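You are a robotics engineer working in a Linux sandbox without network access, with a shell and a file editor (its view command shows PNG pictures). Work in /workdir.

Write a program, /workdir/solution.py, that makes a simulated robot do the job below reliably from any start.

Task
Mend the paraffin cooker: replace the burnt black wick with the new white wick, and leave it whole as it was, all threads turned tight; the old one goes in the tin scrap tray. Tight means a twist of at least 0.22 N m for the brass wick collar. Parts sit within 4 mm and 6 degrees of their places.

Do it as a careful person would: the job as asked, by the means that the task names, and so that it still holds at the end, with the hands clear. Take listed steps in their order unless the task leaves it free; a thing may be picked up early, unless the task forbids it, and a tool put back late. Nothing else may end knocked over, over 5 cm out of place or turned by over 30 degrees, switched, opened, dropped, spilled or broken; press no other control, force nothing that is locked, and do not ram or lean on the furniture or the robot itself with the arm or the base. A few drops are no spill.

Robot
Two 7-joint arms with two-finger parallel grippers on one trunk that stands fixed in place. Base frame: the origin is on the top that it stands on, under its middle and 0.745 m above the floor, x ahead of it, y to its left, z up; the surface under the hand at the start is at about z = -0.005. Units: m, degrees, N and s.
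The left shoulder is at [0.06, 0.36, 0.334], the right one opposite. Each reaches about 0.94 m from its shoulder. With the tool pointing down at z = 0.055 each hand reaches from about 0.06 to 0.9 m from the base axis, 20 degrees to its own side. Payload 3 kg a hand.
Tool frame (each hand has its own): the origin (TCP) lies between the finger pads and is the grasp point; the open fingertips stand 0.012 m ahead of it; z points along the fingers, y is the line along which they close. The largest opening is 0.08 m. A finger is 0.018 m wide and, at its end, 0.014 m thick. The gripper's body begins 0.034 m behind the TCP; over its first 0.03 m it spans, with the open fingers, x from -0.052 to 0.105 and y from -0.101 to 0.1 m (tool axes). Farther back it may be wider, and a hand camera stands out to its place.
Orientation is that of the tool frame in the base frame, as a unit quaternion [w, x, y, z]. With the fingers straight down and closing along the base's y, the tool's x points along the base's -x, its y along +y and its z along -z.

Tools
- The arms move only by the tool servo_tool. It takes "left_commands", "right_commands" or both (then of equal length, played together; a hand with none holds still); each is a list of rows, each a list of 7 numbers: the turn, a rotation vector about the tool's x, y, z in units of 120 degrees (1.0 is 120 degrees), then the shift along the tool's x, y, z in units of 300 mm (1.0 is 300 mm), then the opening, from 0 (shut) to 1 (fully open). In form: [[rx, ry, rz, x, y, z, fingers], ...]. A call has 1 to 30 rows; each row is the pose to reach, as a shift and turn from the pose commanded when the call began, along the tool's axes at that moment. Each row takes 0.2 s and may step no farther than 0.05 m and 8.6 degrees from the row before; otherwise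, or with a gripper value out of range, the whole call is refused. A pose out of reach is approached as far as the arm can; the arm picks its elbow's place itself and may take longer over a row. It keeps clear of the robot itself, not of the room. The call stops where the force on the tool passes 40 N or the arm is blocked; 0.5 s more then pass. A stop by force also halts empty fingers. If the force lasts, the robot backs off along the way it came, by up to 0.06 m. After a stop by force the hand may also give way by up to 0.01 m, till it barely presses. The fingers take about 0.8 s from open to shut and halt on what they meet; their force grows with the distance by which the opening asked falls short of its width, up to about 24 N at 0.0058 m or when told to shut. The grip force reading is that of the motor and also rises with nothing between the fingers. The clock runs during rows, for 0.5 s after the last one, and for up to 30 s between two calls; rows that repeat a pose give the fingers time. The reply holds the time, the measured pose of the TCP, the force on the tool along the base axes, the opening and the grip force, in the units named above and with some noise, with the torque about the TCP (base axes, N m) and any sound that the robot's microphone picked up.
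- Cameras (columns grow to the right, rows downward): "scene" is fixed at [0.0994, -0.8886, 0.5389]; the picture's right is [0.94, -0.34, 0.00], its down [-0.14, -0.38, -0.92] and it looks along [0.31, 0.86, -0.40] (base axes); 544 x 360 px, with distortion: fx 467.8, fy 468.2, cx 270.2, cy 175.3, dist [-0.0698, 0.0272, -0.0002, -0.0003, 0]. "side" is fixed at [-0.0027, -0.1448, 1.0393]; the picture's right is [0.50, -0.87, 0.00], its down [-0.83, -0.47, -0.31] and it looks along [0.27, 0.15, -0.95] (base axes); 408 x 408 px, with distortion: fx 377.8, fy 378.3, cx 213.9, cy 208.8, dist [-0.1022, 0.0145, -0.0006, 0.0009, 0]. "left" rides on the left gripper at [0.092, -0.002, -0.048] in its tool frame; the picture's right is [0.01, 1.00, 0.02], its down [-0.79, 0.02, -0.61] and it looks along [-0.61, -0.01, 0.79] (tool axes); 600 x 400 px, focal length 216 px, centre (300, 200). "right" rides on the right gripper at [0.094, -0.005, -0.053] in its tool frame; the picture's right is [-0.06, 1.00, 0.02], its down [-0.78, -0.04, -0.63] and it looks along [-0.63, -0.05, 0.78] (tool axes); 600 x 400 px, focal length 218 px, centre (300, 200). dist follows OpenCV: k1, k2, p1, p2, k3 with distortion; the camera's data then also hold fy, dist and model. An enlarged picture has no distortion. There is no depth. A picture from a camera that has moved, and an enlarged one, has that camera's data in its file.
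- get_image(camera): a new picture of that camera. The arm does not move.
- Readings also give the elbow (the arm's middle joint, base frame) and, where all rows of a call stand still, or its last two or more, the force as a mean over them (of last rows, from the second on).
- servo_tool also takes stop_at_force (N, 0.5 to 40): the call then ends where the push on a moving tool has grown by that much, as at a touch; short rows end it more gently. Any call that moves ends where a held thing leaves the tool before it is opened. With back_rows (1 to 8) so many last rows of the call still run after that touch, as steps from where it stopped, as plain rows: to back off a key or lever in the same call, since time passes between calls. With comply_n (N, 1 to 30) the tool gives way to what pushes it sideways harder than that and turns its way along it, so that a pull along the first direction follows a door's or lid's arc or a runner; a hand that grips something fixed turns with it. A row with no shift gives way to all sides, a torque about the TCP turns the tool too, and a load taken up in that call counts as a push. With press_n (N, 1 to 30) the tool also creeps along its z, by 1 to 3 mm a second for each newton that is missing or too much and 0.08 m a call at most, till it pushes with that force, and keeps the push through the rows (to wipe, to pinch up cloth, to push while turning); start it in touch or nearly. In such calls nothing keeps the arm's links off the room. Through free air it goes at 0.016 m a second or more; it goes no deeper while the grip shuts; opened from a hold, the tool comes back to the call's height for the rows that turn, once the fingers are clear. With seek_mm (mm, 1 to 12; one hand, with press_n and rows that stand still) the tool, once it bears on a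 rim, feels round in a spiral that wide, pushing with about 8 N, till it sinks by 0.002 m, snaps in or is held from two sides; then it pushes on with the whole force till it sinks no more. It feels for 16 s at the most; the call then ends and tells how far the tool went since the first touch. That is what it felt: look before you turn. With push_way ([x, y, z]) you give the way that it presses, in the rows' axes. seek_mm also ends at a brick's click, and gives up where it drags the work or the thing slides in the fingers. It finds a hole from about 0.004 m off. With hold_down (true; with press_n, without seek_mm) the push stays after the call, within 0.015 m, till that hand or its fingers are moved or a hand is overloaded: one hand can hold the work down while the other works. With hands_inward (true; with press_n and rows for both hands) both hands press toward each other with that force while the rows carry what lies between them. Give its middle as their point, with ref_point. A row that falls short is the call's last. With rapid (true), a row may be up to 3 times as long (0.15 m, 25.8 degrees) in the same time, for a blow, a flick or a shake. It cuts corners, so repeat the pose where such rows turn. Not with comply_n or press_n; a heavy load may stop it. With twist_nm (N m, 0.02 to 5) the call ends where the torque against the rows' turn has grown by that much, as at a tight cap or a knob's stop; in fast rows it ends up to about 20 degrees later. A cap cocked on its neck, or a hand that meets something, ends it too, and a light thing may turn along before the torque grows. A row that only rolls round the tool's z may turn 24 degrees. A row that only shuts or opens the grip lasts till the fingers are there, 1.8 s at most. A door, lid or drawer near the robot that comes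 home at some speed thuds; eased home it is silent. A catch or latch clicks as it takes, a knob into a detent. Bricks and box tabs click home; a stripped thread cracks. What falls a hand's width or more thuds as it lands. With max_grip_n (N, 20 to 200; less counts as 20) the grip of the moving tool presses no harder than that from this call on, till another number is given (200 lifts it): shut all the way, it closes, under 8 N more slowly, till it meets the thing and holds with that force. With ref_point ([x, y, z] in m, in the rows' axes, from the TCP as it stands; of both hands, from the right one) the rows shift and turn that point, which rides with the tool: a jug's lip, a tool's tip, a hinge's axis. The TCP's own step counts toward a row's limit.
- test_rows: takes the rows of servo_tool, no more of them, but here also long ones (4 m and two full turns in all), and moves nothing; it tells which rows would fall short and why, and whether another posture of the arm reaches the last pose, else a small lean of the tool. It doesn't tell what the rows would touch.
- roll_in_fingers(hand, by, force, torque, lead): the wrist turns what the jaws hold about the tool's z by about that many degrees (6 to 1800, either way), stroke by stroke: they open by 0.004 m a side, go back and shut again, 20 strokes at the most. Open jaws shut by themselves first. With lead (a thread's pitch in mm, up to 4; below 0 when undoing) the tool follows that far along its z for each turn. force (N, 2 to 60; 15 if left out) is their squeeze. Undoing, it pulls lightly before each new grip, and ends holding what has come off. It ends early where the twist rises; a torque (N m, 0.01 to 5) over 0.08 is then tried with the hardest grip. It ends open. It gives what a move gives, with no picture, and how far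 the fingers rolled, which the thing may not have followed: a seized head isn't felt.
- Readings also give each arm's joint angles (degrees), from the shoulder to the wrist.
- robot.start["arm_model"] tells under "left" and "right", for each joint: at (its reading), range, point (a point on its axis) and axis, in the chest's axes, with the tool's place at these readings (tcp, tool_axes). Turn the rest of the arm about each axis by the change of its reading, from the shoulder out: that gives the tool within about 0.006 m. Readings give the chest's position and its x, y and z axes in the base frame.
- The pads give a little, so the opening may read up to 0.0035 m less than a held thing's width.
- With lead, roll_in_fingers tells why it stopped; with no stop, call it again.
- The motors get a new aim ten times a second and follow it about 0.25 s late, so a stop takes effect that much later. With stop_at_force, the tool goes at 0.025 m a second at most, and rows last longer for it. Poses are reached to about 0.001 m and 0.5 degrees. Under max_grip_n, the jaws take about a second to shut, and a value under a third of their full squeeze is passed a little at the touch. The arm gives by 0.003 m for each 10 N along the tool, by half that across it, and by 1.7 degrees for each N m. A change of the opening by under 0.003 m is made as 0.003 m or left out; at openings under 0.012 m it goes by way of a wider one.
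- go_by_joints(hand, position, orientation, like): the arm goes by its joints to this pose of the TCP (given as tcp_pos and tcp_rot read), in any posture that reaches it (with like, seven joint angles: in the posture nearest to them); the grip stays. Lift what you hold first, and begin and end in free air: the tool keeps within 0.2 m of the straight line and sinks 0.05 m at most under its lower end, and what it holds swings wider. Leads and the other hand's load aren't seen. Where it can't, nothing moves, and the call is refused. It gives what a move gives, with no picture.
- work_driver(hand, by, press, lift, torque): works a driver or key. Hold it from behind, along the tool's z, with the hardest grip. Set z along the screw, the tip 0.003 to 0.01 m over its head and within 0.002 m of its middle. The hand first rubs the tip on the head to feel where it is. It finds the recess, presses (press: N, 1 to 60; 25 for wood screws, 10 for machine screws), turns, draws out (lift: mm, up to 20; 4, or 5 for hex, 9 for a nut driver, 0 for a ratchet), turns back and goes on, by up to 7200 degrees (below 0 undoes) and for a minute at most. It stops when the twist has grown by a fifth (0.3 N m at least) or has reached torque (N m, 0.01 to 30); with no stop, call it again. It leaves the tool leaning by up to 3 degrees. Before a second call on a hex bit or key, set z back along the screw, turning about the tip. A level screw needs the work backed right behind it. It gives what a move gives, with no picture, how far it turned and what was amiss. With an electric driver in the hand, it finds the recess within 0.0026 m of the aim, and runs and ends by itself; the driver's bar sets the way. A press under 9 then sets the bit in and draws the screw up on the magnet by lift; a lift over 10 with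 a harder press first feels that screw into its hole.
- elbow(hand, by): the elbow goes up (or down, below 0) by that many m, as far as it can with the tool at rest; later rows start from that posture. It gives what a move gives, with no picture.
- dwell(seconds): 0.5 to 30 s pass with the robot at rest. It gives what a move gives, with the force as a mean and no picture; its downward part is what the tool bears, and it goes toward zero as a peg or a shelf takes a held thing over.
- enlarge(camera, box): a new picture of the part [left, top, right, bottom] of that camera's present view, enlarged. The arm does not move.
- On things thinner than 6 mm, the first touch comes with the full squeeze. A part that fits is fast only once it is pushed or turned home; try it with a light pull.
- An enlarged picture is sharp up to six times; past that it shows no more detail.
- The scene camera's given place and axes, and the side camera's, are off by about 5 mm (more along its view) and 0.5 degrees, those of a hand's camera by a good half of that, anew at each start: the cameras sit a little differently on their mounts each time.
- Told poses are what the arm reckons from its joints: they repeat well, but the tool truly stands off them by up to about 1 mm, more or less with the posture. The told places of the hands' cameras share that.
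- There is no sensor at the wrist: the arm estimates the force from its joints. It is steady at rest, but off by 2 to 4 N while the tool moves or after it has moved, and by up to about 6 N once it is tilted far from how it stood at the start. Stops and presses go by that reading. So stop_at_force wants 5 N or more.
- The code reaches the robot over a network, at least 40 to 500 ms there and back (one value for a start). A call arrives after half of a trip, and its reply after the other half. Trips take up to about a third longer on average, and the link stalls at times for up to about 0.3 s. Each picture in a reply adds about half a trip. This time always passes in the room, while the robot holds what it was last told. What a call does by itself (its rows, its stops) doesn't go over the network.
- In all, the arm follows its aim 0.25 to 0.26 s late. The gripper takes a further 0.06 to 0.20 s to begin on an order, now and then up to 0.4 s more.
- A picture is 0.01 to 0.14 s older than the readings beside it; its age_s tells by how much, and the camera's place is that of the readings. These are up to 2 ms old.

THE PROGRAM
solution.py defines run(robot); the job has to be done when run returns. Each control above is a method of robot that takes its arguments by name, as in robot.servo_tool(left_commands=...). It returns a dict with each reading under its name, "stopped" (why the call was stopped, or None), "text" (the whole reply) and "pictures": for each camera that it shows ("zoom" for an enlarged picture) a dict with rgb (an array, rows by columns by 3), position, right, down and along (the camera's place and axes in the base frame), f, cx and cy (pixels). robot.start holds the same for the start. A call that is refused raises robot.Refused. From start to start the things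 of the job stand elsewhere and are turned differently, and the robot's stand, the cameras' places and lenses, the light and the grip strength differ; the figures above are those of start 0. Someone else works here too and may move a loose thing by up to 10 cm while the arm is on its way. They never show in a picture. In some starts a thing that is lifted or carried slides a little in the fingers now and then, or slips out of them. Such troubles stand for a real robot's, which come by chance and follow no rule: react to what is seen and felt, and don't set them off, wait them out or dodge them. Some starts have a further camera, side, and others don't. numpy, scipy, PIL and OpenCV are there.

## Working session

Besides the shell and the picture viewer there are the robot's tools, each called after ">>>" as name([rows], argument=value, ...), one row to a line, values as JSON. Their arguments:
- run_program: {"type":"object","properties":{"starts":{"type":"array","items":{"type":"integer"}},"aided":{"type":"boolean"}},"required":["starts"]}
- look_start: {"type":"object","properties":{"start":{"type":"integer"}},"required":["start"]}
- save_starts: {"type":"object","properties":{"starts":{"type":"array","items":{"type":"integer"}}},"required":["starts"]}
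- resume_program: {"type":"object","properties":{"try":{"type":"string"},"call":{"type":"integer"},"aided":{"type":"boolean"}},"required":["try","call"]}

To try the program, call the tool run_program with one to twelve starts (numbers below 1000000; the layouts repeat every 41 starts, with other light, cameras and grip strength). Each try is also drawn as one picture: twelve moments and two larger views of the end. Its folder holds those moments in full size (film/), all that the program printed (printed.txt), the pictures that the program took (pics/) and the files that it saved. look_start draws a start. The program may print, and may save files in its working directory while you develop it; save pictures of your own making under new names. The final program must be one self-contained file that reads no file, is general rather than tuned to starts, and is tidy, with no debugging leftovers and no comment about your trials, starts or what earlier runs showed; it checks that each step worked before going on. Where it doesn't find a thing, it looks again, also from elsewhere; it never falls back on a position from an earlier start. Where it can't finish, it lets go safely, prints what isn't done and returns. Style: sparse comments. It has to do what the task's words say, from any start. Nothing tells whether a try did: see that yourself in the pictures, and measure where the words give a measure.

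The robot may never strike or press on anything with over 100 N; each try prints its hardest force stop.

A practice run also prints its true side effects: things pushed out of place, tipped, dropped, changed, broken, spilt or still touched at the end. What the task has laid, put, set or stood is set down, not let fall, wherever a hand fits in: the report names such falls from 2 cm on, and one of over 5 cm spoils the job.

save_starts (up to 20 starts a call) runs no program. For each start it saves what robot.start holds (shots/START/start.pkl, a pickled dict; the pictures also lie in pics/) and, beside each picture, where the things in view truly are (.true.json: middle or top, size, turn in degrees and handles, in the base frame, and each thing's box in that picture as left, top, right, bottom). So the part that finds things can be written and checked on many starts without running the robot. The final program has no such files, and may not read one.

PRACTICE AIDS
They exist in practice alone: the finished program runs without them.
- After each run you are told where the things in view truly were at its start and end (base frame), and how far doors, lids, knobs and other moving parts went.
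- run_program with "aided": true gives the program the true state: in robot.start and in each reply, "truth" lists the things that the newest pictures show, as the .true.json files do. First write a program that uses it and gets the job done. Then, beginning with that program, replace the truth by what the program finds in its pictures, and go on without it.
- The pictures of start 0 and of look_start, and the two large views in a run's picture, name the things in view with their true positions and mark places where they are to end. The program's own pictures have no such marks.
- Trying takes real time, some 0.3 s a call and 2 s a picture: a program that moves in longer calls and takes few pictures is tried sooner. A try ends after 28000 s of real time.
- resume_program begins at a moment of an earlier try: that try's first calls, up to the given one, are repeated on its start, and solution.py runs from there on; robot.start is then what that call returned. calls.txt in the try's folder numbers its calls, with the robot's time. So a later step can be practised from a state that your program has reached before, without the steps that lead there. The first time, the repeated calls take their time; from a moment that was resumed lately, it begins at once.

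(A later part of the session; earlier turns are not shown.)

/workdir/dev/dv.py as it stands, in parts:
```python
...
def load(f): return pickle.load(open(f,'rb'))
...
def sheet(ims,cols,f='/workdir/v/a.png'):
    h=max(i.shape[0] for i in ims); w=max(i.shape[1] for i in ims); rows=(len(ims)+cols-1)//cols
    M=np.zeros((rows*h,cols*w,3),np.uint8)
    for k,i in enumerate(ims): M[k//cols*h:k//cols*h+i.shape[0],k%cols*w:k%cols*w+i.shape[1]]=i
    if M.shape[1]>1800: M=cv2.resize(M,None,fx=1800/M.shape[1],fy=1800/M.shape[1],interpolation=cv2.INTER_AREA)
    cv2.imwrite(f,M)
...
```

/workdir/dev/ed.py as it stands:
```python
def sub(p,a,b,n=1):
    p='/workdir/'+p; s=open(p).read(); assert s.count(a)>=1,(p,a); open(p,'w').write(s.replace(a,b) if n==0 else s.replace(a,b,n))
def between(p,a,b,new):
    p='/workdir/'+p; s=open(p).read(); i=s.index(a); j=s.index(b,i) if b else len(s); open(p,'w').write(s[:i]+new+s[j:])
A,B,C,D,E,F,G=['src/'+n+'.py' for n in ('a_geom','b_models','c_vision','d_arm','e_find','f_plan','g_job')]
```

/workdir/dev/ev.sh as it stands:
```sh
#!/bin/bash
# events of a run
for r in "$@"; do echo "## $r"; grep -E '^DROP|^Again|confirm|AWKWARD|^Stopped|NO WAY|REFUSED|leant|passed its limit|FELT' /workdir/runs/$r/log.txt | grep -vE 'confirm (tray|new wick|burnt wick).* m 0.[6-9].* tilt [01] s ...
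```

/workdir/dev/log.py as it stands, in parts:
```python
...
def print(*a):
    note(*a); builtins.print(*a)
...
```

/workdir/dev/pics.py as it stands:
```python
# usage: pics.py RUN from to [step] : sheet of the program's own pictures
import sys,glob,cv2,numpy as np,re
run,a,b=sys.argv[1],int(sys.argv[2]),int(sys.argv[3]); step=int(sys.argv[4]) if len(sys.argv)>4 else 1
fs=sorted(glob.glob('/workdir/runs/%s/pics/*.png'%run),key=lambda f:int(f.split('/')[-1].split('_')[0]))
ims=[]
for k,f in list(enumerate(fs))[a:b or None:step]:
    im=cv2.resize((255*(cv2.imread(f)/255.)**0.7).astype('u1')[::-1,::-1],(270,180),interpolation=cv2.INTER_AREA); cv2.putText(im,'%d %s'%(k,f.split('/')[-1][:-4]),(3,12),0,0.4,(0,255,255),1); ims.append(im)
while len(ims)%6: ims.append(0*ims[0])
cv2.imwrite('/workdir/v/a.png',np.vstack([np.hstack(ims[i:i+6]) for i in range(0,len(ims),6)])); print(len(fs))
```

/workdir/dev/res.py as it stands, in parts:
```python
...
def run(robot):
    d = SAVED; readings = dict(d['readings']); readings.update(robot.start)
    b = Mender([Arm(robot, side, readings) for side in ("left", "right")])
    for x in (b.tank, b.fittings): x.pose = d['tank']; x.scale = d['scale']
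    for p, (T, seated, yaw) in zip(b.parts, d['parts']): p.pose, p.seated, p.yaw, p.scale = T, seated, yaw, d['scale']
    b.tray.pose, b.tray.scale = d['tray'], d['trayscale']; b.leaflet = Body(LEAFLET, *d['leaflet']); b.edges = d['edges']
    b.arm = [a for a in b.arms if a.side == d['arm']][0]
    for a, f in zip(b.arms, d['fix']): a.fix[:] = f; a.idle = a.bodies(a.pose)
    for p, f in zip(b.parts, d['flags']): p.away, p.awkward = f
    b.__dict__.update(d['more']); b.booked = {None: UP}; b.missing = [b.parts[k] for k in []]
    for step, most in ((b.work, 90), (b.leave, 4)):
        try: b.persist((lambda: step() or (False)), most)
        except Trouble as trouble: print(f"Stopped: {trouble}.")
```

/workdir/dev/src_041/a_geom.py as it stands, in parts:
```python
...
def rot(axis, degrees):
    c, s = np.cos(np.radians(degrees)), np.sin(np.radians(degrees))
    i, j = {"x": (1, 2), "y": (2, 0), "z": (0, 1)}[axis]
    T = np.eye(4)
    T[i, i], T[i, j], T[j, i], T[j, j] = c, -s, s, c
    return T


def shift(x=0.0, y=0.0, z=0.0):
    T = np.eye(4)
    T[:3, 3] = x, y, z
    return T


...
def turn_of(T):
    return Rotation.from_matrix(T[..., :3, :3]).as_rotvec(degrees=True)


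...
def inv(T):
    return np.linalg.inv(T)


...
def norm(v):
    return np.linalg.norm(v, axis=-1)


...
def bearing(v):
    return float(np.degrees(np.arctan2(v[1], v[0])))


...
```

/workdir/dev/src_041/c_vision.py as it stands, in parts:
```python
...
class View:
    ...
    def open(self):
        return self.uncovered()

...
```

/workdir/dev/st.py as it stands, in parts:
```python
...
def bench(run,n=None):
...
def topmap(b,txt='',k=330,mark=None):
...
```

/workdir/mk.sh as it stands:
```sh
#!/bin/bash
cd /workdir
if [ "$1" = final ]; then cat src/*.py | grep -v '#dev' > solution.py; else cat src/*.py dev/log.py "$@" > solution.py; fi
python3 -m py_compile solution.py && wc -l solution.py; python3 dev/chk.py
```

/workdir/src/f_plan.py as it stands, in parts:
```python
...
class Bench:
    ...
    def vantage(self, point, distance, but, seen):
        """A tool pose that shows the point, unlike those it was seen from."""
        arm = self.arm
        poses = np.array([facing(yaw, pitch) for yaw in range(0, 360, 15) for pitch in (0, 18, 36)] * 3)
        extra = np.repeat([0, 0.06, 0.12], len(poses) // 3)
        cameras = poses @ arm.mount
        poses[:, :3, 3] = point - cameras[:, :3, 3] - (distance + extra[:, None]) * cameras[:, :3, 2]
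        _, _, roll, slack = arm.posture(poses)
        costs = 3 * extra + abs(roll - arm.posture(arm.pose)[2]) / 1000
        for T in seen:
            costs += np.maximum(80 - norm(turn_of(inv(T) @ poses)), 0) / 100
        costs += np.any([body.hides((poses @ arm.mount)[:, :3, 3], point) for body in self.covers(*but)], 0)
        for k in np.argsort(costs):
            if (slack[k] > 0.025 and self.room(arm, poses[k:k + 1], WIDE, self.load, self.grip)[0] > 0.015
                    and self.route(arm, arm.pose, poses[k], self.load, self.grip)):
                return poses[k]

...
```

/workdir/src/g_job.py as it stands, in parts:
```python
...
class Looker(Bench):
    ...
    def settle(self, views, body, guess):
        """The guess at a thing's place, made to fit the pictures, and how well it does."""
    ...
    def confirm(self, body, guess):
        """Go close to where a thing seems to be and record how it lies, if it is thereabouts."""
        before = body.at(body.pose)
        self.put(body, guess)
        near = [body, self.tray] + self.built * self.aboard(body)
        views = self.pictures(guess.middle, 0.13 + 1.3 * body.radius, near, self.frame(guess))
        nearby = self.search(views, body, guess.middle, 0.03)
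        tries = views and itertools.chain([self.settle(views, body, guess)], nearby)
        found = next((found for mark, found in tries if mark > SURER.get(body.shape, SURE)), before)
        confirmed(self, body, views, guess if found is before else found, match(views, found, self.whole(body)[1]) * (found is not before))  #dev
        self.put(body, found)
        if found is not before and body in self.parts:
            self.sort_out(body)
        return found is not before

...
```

View /workdir/v/a.png

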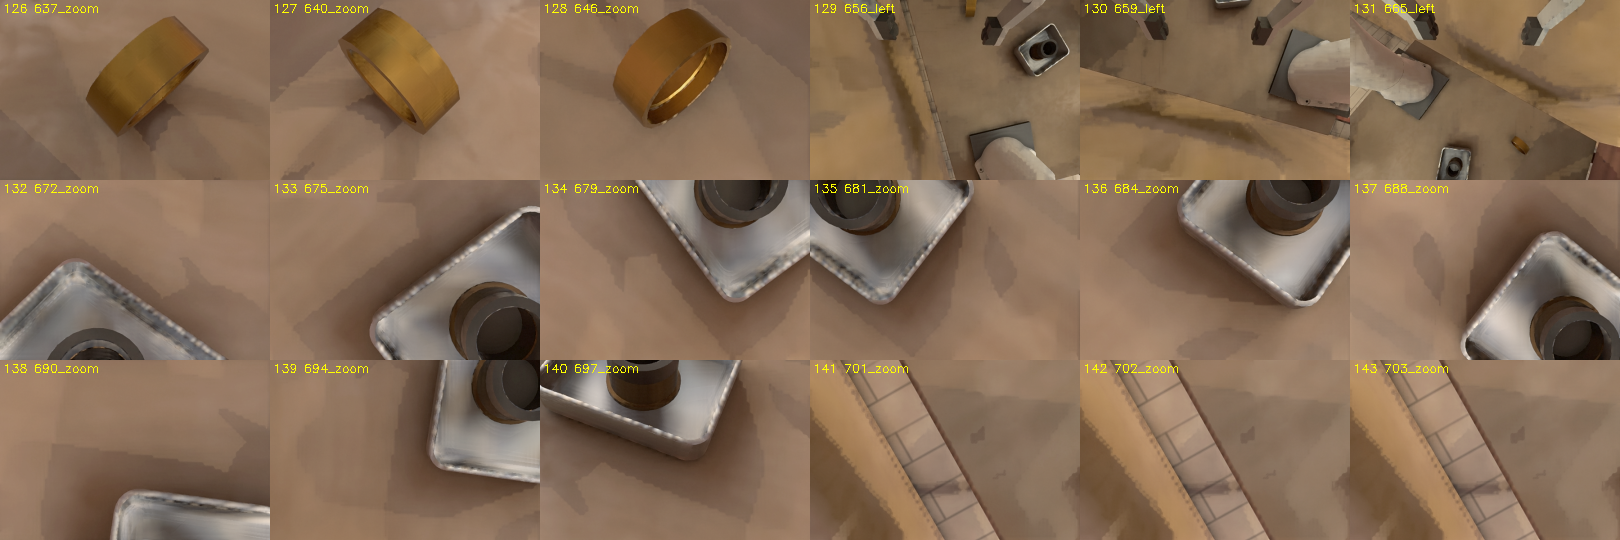

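```bash
cd /workdir/dev && export OMP_NUM_THREADS=1 && python3 - <<'EOF'
from ed import *
sub(F, '''        for T in seen:
            costs += np.maximum(80 - norm(turn_of(inv(T) @ poses)), 0) / 100
''', '''        for T in seen:
            change = norm(turn_of(inv(T) @ poses))
            costs += np.maximum(80 - change, 0) / 100
            slack[change < 14] = 0
''')
sub(G, '''        tries = views and itertools.chain([self.settle(views, body, guess)], nearby)
''', '''        tries = itertools.chain([self.settle(views, body, guess)], nearby) if len(views) > 1 else ()
''')
EOF
python3 pics.py 047_start315 82 130
```

```text
186
```

View /workdir/v/a.png

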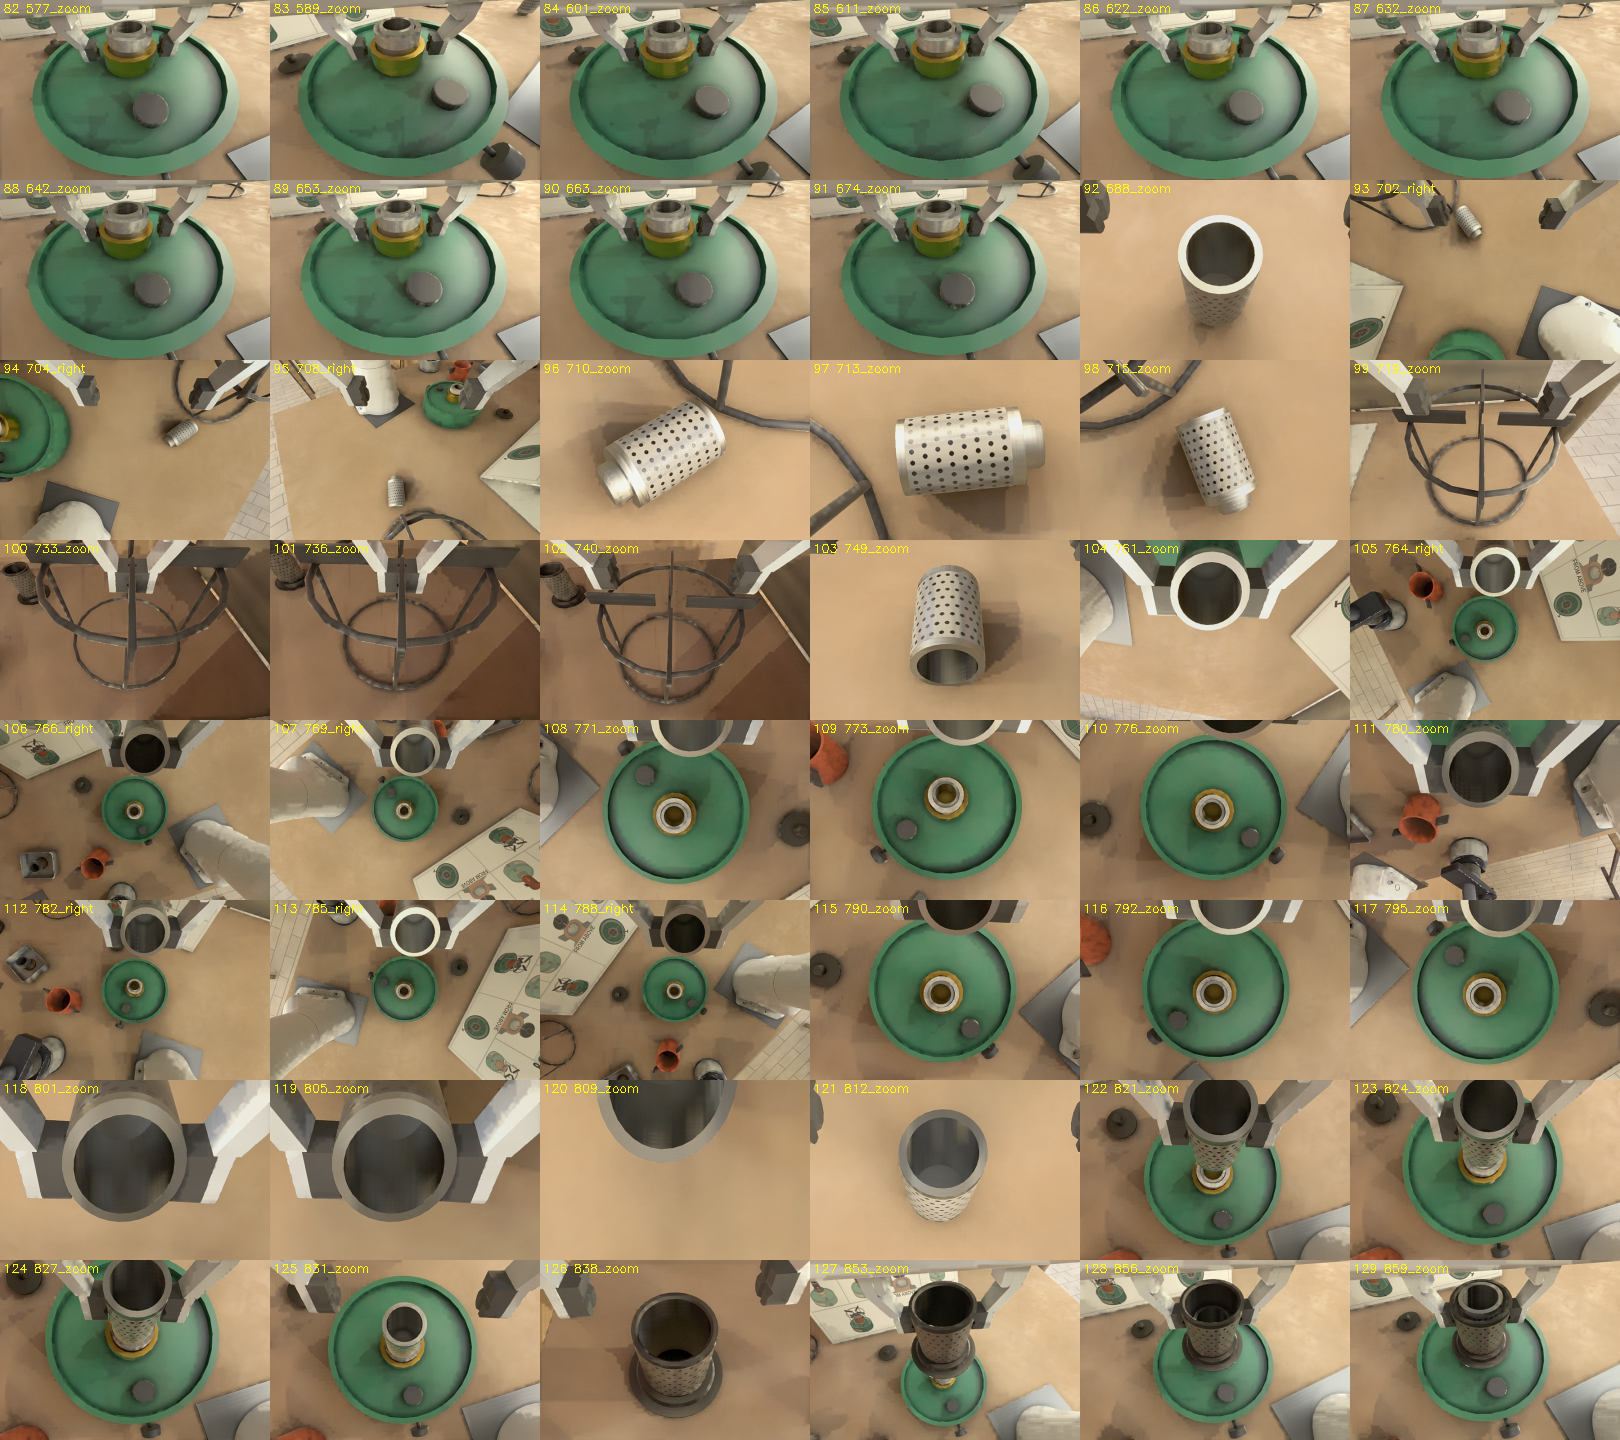

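```bash
cd /workdir/dev && python3 pics.py 047_start315 139 151 && awk '$2>1640 && $2<1720 {printf "%s:%s:%s ",$1,$2,substr($4,1,3)}' ../runs/047_start315/calls.txt; python3 - <<'EOF'
import glob,json
fs=sorted(glob.glob('/workdir/runs/047_start315/pics/*.json'),key=lambda f:int(f.split('/')[-1].split('_')[0]))
print()
for f in fs[140:146]: d=json.load(open(f)); print(f[-14:],d['position'],d['along'])
EOF
```

```text
186
880:1640.2:ser 881:1642.0:ser 882:1643.4:ser 883:1645.4:ser 884:1646.6:go_ 885:1646.6:get 886:1649.1:ser 887:1651.5:ser 888:1651.5:get 889:1654.0:ser 890:1656.4:ser 891:1658.8:ser 892:1661.2:ser 893:1661.2:get 894:1693.0:ser 895:1693.1:get 896:1695.6:ser 897:1697.9:ser 898:1698.0:get 899:1700.5:ser 900:1702.8:ser 901:1705.2:ser 902:1706.3:go_ 903:1708.6:ser 904:1708.7:get 
/928_zoom.json [0.1907, -0.1643, 0.2645] [0.498, -0.1467, -0.8547]
/932_zoom.json [0.5774, 0.3324, 0.2261] [-0.1088, -0.5047, -0.8564]
/944_left.json [0.5361, 0.4288, 0.3222] [0.0218, -0.6133, -0.7896]
/947_left.json [0.6573, 0.2354, 0.3709] [-0.3436, -0.0243, -0.9389]
/953_left.json [0.4309, 0.2183, 0.3716] [0.3457, 0.0271, -0.9379]
/955_left.json [0.3935, 0.2159, 0.4752] [0.346, 0.0268, -0.9378]
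```

View /workdir/v/a.png

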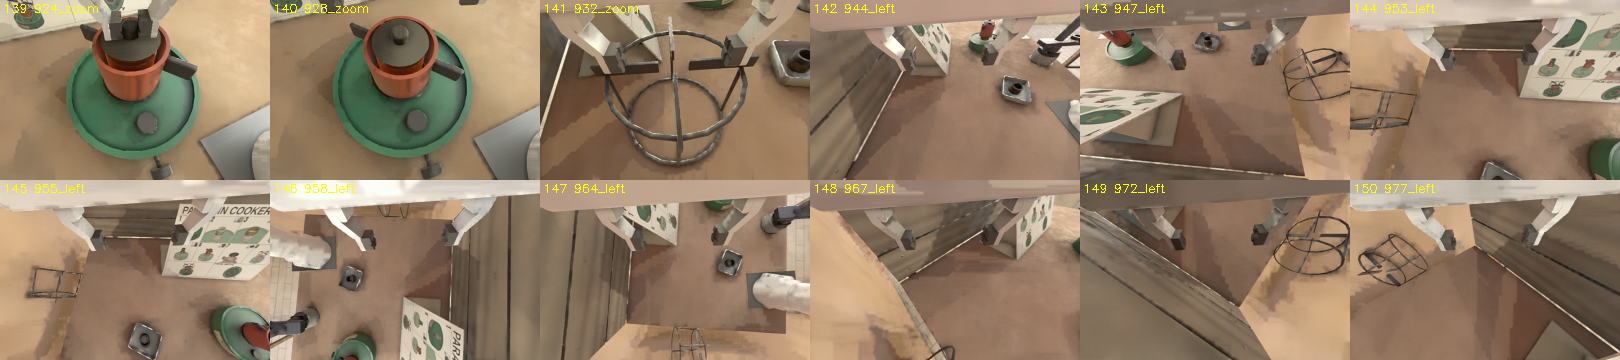

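```bash
cd /workdir/dev && export OMP_NUM_THREADS=1 && cat drop.py && awk '$2>1040 && $2<1070 {printf "%s:%s:%s ",$1,$2,substr($4,1,3)}' ../runs/047_start321/calls.txt && python3 - <<'EOF'
from st import *
d=load('/workdir/runs/048_start321/s064.pkl'); z=d['tank'][2,3]
for k,(x,y,a) in enumerate([(0.607,-0.482,180),(0.32,-0.625,150),(0.444,-0.001,-105),(0.493,-0.25,-144),(0.369,-0.475,-166)]):
    d['parts'][k]=(shift(x,y,z)@rot('z',a),*d['parts'][k][1:])
d['parts'][5]=(shift(0.51,0.372,z+0.03)@rot('z',75)@rot('y',90),*d['parts'][5][1:])
print('\n',d['tank'][:3,3],bearing(d['tank'][:,0]),d['arm'],d['more'])
pickle.dump(d,open('/workdir/runs/048_start321/s900.pkl','wb'))
EOF
sed -i "s/b.__dict__.update(d\['more'\]);/b.__dict__.update(d['more']); [setattr(a, 'stride', int(np.interp(b.inside(a.shoulder, OVERHANG), [0.15, 0.25, 0.35, 0.4], [3, 7, 7, 18]))) for a in b.arms];/" mkres.py && python3 mkres.py 048_start321 900 '[5]' 'b.tight' && cd .. && ./mk.sh dev/res.py
```

```text
# practice only: let parts go in mid-air to exercise the recovery
DROP = dict(left=None, done=set(), rng=None)
_take, _play = Mender.take, Arm.play
def _take3(self, part, grip):
    DROP['left'] = None
    _take(self, part, grip)
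    if DROP['rng'] is None: DROP['rng'] = np.random.default_rng(int(abs(self.tank.pose[0, 3]) * 1e6))
    if part.name not in DROP['done'] and (not self.burnt.seated or DROP['rng'].random() < 0.5):
        DROP['left'], DROP['part'] = int(DROP['rng'].integers(2, 16)), part.name
def _play3(self, poses, **o):
    if DROP['left'] is not None and self.opening == 0 and not o:
        if DROP['left'] < len(poses):
            k, DROP['left'] = DROP['left'], None
            DROP['done'].add(DROP['part'])
            steps = (inv(self.aim) @ poses)[:k + 3]
            rows = [[*map(float, np.r_[turn_of(s) / 120, s[:3, 3] / 0.3]), 0.0 if i < k else min((self.width + 0.008) / WIDE, 1.0)] for i, s in enumerate(steps)]
            self.call('servo_tool', **{self.side + '_commands': rows + rows[-1:] * 2})
            self.aim = self.pose
            note('DROP', DROP['part'], np.round(self.pose[:3, 3] * 1000))
            self.jaws(0)
        else:
            DROP['left'] -= len(poses)
    elif self.opening: DROP['left'] = None
    return _play(self, poses, **o)
Mender.take, Arm.play = _take3, _play3
446:1040.5:go_ 447:1040.9:get 448:1043.6:ser 449:1046.1:ser 450:1046.4:get 451:1049.1:ser 452:1051.7:ser 453:1054.1:ser 454:1056.5:ser 455:1056.8:get 456:1066.1:ser 457:1066.4:enl 458:1069.3:ser 
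 [ 0.3083 -0.1895 -0.0082] -128.26339464673944 left {'heading': -128.77519355356813, 'tight': False, 'screwed': 0.0}
2088 solution.py
```

>>> resume_program(try="047_start321", call=447, aided=true)

```text
start 321: the program ran to its end; ended at 1547 s after 247 calls; force stops 0; side effects: none; picture: runs/049_start321/film.png
truly, at the start (base frame, m): green paraffin cooker tank middle [0.306, -0.19, 0.041], turned -129.0 degrees; new white wick middle [0.163, 0.022, 0.009], turned -170.0 degrees; flanged outer sleeve middle [0.306, -0.19, 0.109], turned -129.0 degrees; orange burner casing middle [0.306, -0.19, 0.111], turned -129.0 degrees; flame spreader middle [0.306, -0.19, 0.156], turned -129.0 degrees; black pot stand middle [0.306, -0.19, 0.119], turned -129.0 degrees; brass wick collar middle [0.306, -0.19, 0.06], turned -129.0 degrees; tin scrap tray top [0.359, 0.205, -0.004], turned -66.0 degrees; paraffin cooker leaflet middle [0.662, -0.023, 0.134], turned -87.0 degrees
truly, at the end (base frame, m): green paraffin cooker tank middle [0.299, -0.186, 0.041], turned -132.0 degrees; new white wick middle [0.299, -0.185, 0.071], turned 178.0 degrees; narrow inner sleeve middle [0.369, -0.475, 0.027], turned -166.0 degrees; flanged outer sleeve middle [0.493, -0.25, 0.031], turned -144.0 degrees; orange burner casing middle [0.444, -0.001, 0.029], turned -105.0 degrees; flame spreader middle [0.32, -0.625, 0.006], turned 150.0 degrees; black pot stand middle [0.607, -0.482, 0.064], turned 180.0 degrees; brass wick collar middle [0.299, -0.186, 0.06], turned -30.0 degrees; burnt black wick middle [0.359, 0.207, 0.013], turned -80.0 degrees; tin scrap tray top [0.358, 0.208, -0.004], turned -66.0 degrees
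```

```bash
cd /workdir && dev/ev.sh 049_start321 | uniq | head -20; grep -E "^==|^search|^down" runs/049_start321/log.txt | sed 's/np.float64//g' | cut -c1-150 | head
```

```text
## 049_start321
 confirm collar v6 m 0.85 [512 382 21.] tilt 100 err [0.3 0.9] z 9.2 tilt 100
== collar None left 65 [0.58 0.378] AWKWARD 100 -> 10 33
 confirm collar v15 m 0.85 [580 381 3.] tilt 0 err [0.3 0.1] z 0.0 tilt 0
search collar [3] [((0.29), [513, 389, 2], 0), ((0.28), [514, 386, 3], 0), ((0.22), [363, 245, 3], 180)] 9
search collar [3] [((0.71), [513, 382, 20], 100), ((0.43), [351, 282, 22], 91), ((0.43), [349, 278, 22], 91)] 19
== collar None left 65 [0.58  0.378] AWKWARD 100 -> 10 33
down collar [ 0.366 -0.007  0.354] 10.48 
search collar [12] [((0.91), [580, 381, 3], 0), ((0.91), [580, 381, 3], 0), ((0.91), [580, 381, 3], 0)] 43
== collar tank left 0 [ 0.308 -0.19 ]  0 -> 0 48
down collar [-0.462 -0.288  5.686] 0.25 
```

```bash
cd /workdir && export OMP_NUM_THREADS=1 && ./mk.sh dev/drop.py
```

```text
2098 solution.py
```

>>> run_program(starts=[322,323,324,325,326,328], aided=true)

```text
start 322: the program ran to its end; ended at 509 s after 198 calls; force stops 0; side effects: none; picture: runs/050_start322/film.png
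truly, at the start (base frame, m): green paraffin cooker tank middle [0.226, -0.192, 0.035], turned -99.0 degrees; new white wick middle [0.218, -0.025, 0.005], turned 170.0 degrees; flanged outer sleeve middle [0.226, -0.192, 0.096], turned -99.0 degrees; orange burner casing middle [0.226, -0.192, 0.097], turned -99.0 degrees; flame spreader middle [0.226, -0.192, 0.138], turned -99.0 degrees; black pot stand middle [0.226, -0.192, 0.104], turned -99.0 degrees; brass wick collar middle [0.226, -0.192, 0.051], turned -99.0 degrees; tin scrap tray top [0.098, 0.164, -0.006], turned -123.0 degrees; paraffin cooker leaflet middle [0.559, -0.11, 0.127], turned -88.0 degrees
truly, at the end (base frame, m): green paraffin cooker tank middle [0.226, -0.192, 0.035], turned -99.0 degrees; new white wick middle [0.218, -0.025, 0.005], turned 170.0 degrees; narrow inner sleeve middle [0.226, -0.192, 0.101], turned -99.0 degrees; flanged outer sleeve middle [0.226, -0.192, 0.096], turned -99.0 degrees; orange burner casing middle [0.226, -0.192, 0.097], turned -99.0 degrees; flame spreader middle [0.391, -0.285, 0.004], turned 171.0 degrees; black pot stand middle [0.345, 0.175, 0.056], turned -135.0 degrees; brass wick collar middle [0.226, -0.192, 0.051], turned -99.0 degrees; tin scrap tray top [0.098, 0.164, -0.006], turned -123.0 degrees
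Stopped: no hand can move the flame spreader.
Not done: take off the flame spreader; take off the casing; take off the outer sleeve; take off the inner sleeve; take off the collar; put the burnt wick in the tray; fit the new wick; fit the collar; tighten the collar; fit the inner sleeve; fit the outer sleeve; fit the casing; fit the flame spreader; fit the pot stand.

start 323: the program ran to its end; ended at 2384 s after 1088 calls; force stops 0; side effects: none; picture: runs/050_start323/film.png
truly, at the start (base frame, m): green paraffin cooker tank middle [0.226, -0.095, 0.036], turned -91.0 degrees; new white wick middle [0.287, 0.25, 0.006], turned 18.0 degrees; flanged outer sleeve middle [0.226, -0.095, 0.101], turned -91.0 degrees; orange burner casing middle [0.226, -0.095, 0.101], turned -91.0 degrees; flame spreader middle [0.226, -0.095, 0.144], turned -91.0 degrees; black pot stand middle [0.226, -0.095, 0.109], turned -91.0 degrees; brass wick collar middle [0.226, -0.095, 0.054], turned -91.0 degrees; tin scrap tray top [0.164, 0.252, -0.006], turned -161.0 degrees; paraffin cooker leaflet middle [0.545, -0.103, 0.113], turned -79.0 degrees
truly, at the end (base frame, m): green paraffin cooker tank middle [0.222, -0.092, 0.036], turned -105.0 degrees; new white wick middle [0.222, -0.092, 0.065], turned -9.0 degrees; narrow inner sleeve middle [0.222, -0.093, 0.106], turned -120.0 degrees; flanged outer sleeve middle [0.222, -0.092, 0.1], turned 167.0 degrees; orange burner casing middle [0.222, -0.092, 0.101], turned -105.0 degrees; flame spreader middle [0.222, -0.092, 0.144], turned -65.0 degrees; black pot stand middle [0.221, -0.093, 0.109], turned -105.0 degrees; brass wick collar middle [0.222, -0.092, 0.054], turned -93.0 degrees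; burnt black wick middle [0.162, 0.255, 0.01], turned 178.0 degrees; tin scrap tray top [0.162, 0.256, -0.006], turned -160.0 degrees

start 324: the program ran to its end; ended at 269 s after 84 calls; force stops 0; side effects: none; picture: runs/050_start324/film.png
truly, at the start (base frame, m): green paraffin cooker tank middle [0.308, -0.205, 0.036], turned -69.0 degrees; new white wick middle [0.296, 0.029, 0.006], turned -18.0 degrees; flanged outer sleeve middle [0.308, -0.205, 0.1], turned -69.0 degrees; orange burner casing middle [0.308, -0.205, 0.101], turned -69.0 degrees; flame spreader middle [0.308, -0.205, 0.143], turned -69.0 degrees; black pot stand middle [0.308, -0.205, 0.108], turned -69.0 degrees; brass wick collar middle [0.308, -0.205, 0.054], turned -69.0 degrees; tin scrap tray top [0.362, 0.17, -0.006], turned 161.0 degrees; paraffin cooker leaflet middle [0.59, -0.19, 0.115], turned -95.0 degrees; tin scrap tray middle [0.362, 0.17, 0.002], turned 161.0 degrees
truly, at the end (base frame, m): green paraffin cooker tank middle [0.308, -0.205, 0.036], turned -69.0 degrees; new white wick middle [0.296, 0.029, 0.006], turned -18.0 degrees; flanged outer sleeve middle [0.309, -0.205, 0.1], turned -70.0 degrees; orange burner casing middle [0.309, -0.205, 0.101], turned -70.0 degrees; flame spreader middle [0.308, -0.205, 0.143], turned -69.0 degrees; black pot stand middle [0.531, -0.549, 0.059], turned 140.0 degrees; brass wick collar middle [0.308, -0.205, 0.054], turned -69.0 degrees
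Stopped: no hand can move the pot stand.
Not done: take off the pot stand; take off the flame spreader; take off the casing; take off the outer sleeve; take off the inner sleeve; take off the collar; put the burnt wick in the tray; fit the new wick; fit the collar; tighten the collar; fit the inner sleeve; fit the outer sleeve; fit the casing; fit the flame spreader; fit the pot stand.

start 325: the program ran to its end; ended at 2728 s after 1257 calls; force stops 0; side effects: none; picture: runs/050_start325/film.png
truly, at the start (base frame, m): green paraffin cooker tank middle [0.241, -0.183, 0.039], turned -103.0 degrees; new white wick middle [0.303, 0.072, 0.008], turned 148.0 degrees; flanged outer sleeve middle [0.241, -0.183, 0.105], turned -103.0 degrees; orange burner casing middle [0.241, -0.183, 0.106], turned -103.0 degrees; flame spreader middle [0.241, -0.183, 0.149], turned -103.0 degrees; black pot stand middle [0.241, -0.183, 0.114], turned -103.0 degrees; brass wick collar middle [0.241, -0.183, 0.057], turned -103.0 degrees; tin scrap tray top [0.313, 0.253, -0.004], turned -72.0 degrees; paraffin cooker leaflet middle [0.569, -0.13, 0.135], turned -77.0 degrees
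truly, at the end (base frame, m): green paraffin cooker tank middle [0.236, -0.179, 0.039], turned -109.0 degrees; new white wick middle [0.235, -0.179, 0.068], turned -62.0 degrees; narrow inner sleeve middle [0.236, -0.178, 0.11], turned -131.0 degrees; flanged outer sleeve middle [0.236, -0.179, 0.105], turned -148.0 degrees; orange burner casing middle [0.236, -0.179, 0.106], turned -108.0 degrees; flame spreader middle [0.236, -0.179, 0.149], turned -110.0 degrees; black pot stand middle [0.236, -0.178, 0.114], turned 161.0 degrees; brass wick collar middle [0.236, -0.179, 0.057], turned -56.0 degrees; burnt black wick middle [0.312, 0.254, 0.012], turned -71.0 degrees; tin scrap tray top [0.313, 0.253, -0.004], turned -72.0 degrees

start 326: the program ran to its end; ended at 254 s after 85 calls; force stops 0; side effects: none; picture: runs/050_start326/film.png
truly, at the start (base frame, m): green paraffin cooker tank middle [0.25, -0.183, 0.038], turned -148.0 degrees; new white wick middle [0.199, 0.113, 0.008], turned -99.0 degrees; flanged outer sleeve middle [0.25, -0.183, 0.102], turned -148.0 degrees; orange burner casing middle [0.25, -0.183, 0.103], turned -148.0 degrees; flame spreader middle [0.25, -0.183, 0.145], turned -148.0 degrees; black pot stand middle [0.25, -0.183, 0.11], turned -148.0 degrees; brass wick collar middle [0.25, -0.183, 0.056], turned -148.0 degrees; tin scrap tray top [0.277, 0.241, -0.004], turned -75.0 degrees; paraffin cooker leaflet middle [0.601, 0.003, 0.13], turned -85.0 degrees
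truly, at the end (base frame, m): green paraffin cooker tank middle [0.25, -0.183, 0.038], turned -148.0 degrees; new white wick middle [0.199, 0.113, 0.008], turned -99.0 degrees; flanged outer sleeve middle [0.25, -0.182, 0.102], turned -148.0 degrees; orange burner casing middle [0.25, -0.182, 0.103], turned -147.0 degrees; flame spreader middle [0.249, -0.182, 0.145], turned -147.0 degrees; black pot stand middle [0.469, -0.59, 0.061], turned -141.0 degrees; brass wick collar middle [0.25, -0.183, 0.056], turned -148.0 degrees; tin scrap tray top [0.277, 0.241, -0.004], turned -75.0 degrees
Stopped: no hand can move the pot stand.
Not done: take off the pot stand; take off the flame spreader; take off the casing; take off the outer sleeve; take off the inner sleeve; take off the collar; put the burnt wick in the tray; fit the new wick; fit the collar; tighten the collar; fit the inner sleeve; fit the outer sleeve; fit the casing; fit the flame spreader; fit the pot stand.

start 328: the program ran to its end; ended at 753 s after 174 calls; force stops 0; side effects: none; picture: runs/050_start328/film.png
truly, at the start (base frame, m): green paraffin cooker tank middle [0.292, -0.125, 0.038], turned -78.0 degrees; new white wick middle [0.286, 0.036, 0.009], turned -73.0 degrees; flanged outer sleeve middle [0.292, -0.125, 0.099], turned -78.0 degrees; orange burner casing middle [0.292, -0.125, 0.1], turned -78.0 degrees; flame spreader middle [0.292, -0.125, 0.141], turned -78.0 degrees; black pot stand middle [0.292, -0.125, 0.108], turned -78.0 degrees; brass wick collar middle [0.292, -0.125, 0.055], turned -78.0 degrees; tin scrap tray top [0.171, 0.137, -0.002], turned -114.0 degrees; paraffin cooker leaflet middle [0.547, -0.186, 0.13], turned -100.0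 degrees
truly, at the end (base frame, m): green paraffin cooker tank middle [0.291, -0.124, 0.038], turned -78.0 degrees; new white wick middle [0.286, 0.036, 0.009], turned -73.0 degrees; flanged outer sleeve middle [0.292, -0.125, 0.099], turned -78.0 degrees; orange burner casing middle [0.292, -0.125, 0.1], turned -78.0 degrees; flame spreader middle [0.292, -0.125, 0.141], turned -78.0 degrees; black pot stand middle [0.356, -0.298, 0.059], turned -137.0 degrees; brass wick collar middle [0.291, -0.124, 0.055], turned -78.0 degrees; tin scrap tray top [0.171, 0.137, -0.002], turned -114.0 degrees
Stopped: something that the job needs is nowhere to be seen.
Not done: take off the pot stand; take off the flame spreader; take off the casing; take off the outer sleeve; take off the inner sleeve; take off the collar; put the burnt wick in the tray; fit the new wick; fit the collar; tighten the collar; fit the inner sleeve; fit the outer sleeve; fit the casing; fit the flame spreader; fit the pot stand.
```

```bash
cd /workdir && for s in 322 324 326 328; do dev/ev.sh 050_start$s | uniq | head -8; grep "^==" runs/050_start$s/log.txt | head -5; done; grep ^search runs/050_start328/log.txt | sed 's/np.float64//g' | sed -n 3,8p; cd dev; export OMP_NUM_THREADS=1; cat > x8.py <<'EOF'
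from st import *
ims=[];maps=[]
for s in (322,324,326,328):
    r='050_start%d'%s; b=bench(r); o=sorted(glob.glob('/workdir/runs/%s/o*.jpg'%r))
    ims.append(cv2.resize(cv2.imread(o[-1]),(450,300))); maps.append(topmap(b,str(s),250))
sheet(ims+maps,4)
EOF
python3 x8.py
```

```text
## 050_start322
DROP flame spreader [ 268 -185 186.]
Again flame spreader Lost [] lower/go/move/jaws/send 292
 confirm flame spreader v27 m -0.0 [ 227 -193 122.] tilt 172 err [-159 29.4] z 134.2 tilt 146
 confirm flame spreader v30 m 0.69 [ 386 -222 4.] tilt 146 err [ 0.4 -0.4] z 14.8 tilt 146
== flame spreader None right 155 [ 0.415 -0.655] AWKWARD 146 -> 147 112
Again flame spreader Lost [] lower/go 447
 confirm flame spreader v37 m 0.69 [ 391 -285 4.] tilt 146 err [-0.1 0.1] z 12.8 tilt 146
== pot stand None left 7 [0.345 0.175]  0 -> 0 60
== flame spreader None left 14 [ 0.395 -0.275]  0 -> 0 66
== flame spreader None right 155 [ 0.415 -0.655] AWKWARD 146 -> 147 112
## 050_start324
DROP pot stand [ 375 -342 321.]
Again pot stand Lost [] lower/go/move/jaws/send 187
 confirm pot stand v23 m 0.79 [ 532 -549 59.] tilt 180 err [0.7 0.3] z -0.6 yaw -0.1 tilt 180
== pot stand None right 105 [ 0.412 -0.572] AWKWARD 180 -> 89 82
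NO WAY [ 0.49 -31.24 -0.22 -130.1 -0 75 ]
Again pot stand Again [] take/approach/go/balk 235
== pot stand None right 105 [ 0.401 -0.586] AWKWARD 180 -> 89 84
== pot stand None right 21 [ 0.495 -0.625]  0 -> 0 55
== pot stand None right 105 [ 0.412 -0.572] AWKWARD 180 -> 89 82
== pot stand None right 105 [ 0.401 -0.586] AWKWARD 180 -> 89 84
== pot stand None right 105 [ 0.412 -0.572] AWKWARD 180 -> 89 87
== pot stand None right 115 [ 0.394 -0.602] AWKWARD 180 -> 89 89
## 050_start326
DROP pot stand [ 302 -347 324.]
Again pot stand Lost [] lower/go/move/jaws/send 175
 confirm pot stand v23 m 0.79 [ 470 -590 62.] tilt 180 err [0.7 0.3] z 0.3 yaw -0.3 tilt 180
== pot stand None right 105 [ 0.441 -0.546] AWKWARD 180 -> 89 87
NO WAY [ 0.44 -39.38 -0.22 -141.27 -0 75 ]
Again pot stand Again [] take/approach/go/balk 220
== pot stand None right 105 [ 0.434 -0.562] AWKWARD 180 -> 89 90
== pot stand None right 28 [ 0.22 -0.6 ]  0 -> 0 60
== pot stand None right 105 [ 0.441 -0.546] AWKWARD 180 -> 89 87
== pot stand None right 105 [ 0.434 -0.562] AWKWARD 180 -> 89 90
== pot stand None right 105 [ 0.441 -0.546] AWKWARD 180 -> 89 92
== pot stand None right 105 [ 0.441 -0.546] AWKWARD 180 -> 89 96
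## 050_start328
DROP pot stand [ 412 -365 314.]
Again pot stand Lost [] lower/go/move/jaws/send 196
 confirm pot stand v29 m -0.0 [ 346 -201 156.] tilt 123 err [-9.7 96.9] z 51.1 yaw -2.3 tilt 0
 confirm pot stand v41 m -0.0 [ 277 -193 128.] tilt 24 err [-78.6 104.8] z 40.8 yaw -41.7 tilt 0
Stopped: something that the job needs is nowhere to be seen.
== pot stand None right 0 [ 0.195 -0.65 ]  0 -> 0 56
search pot stand [20] [(0, [356, -299, 59], 0), (0, [356, -299, 59], 0), (0, [356, -299, 59], 0)] 75
search pot stand [20] [((0.15), [355, -308, 81], 94), ((0.15), [341, -348, 83], 91), (0, [356, -299, 59], 0)] 98
search pot stand [20] [((0.15), [355, -308, 81], 94), ((0.15), [341, -348, 83], 91), ((0.14), [360, -175, 155], 40)] 130
search pot stand [20] [((0.15), [355, -308, 81], 94), ((0.15), [341, -348, 83], 91), ((0.14), [360, -175, 155], 40)] 217
search pot stand [23] [(0, [356, -299, 60], 0), (0, [356, -299, 60], 0), (0, [356, -299, 60], 0)] 235
search pot stand [23] [((0.18), [352, -316, 84], 91), ((0.18), [358, -299, 86], 91), (0, [386, -281, 86], 88)] 268
```

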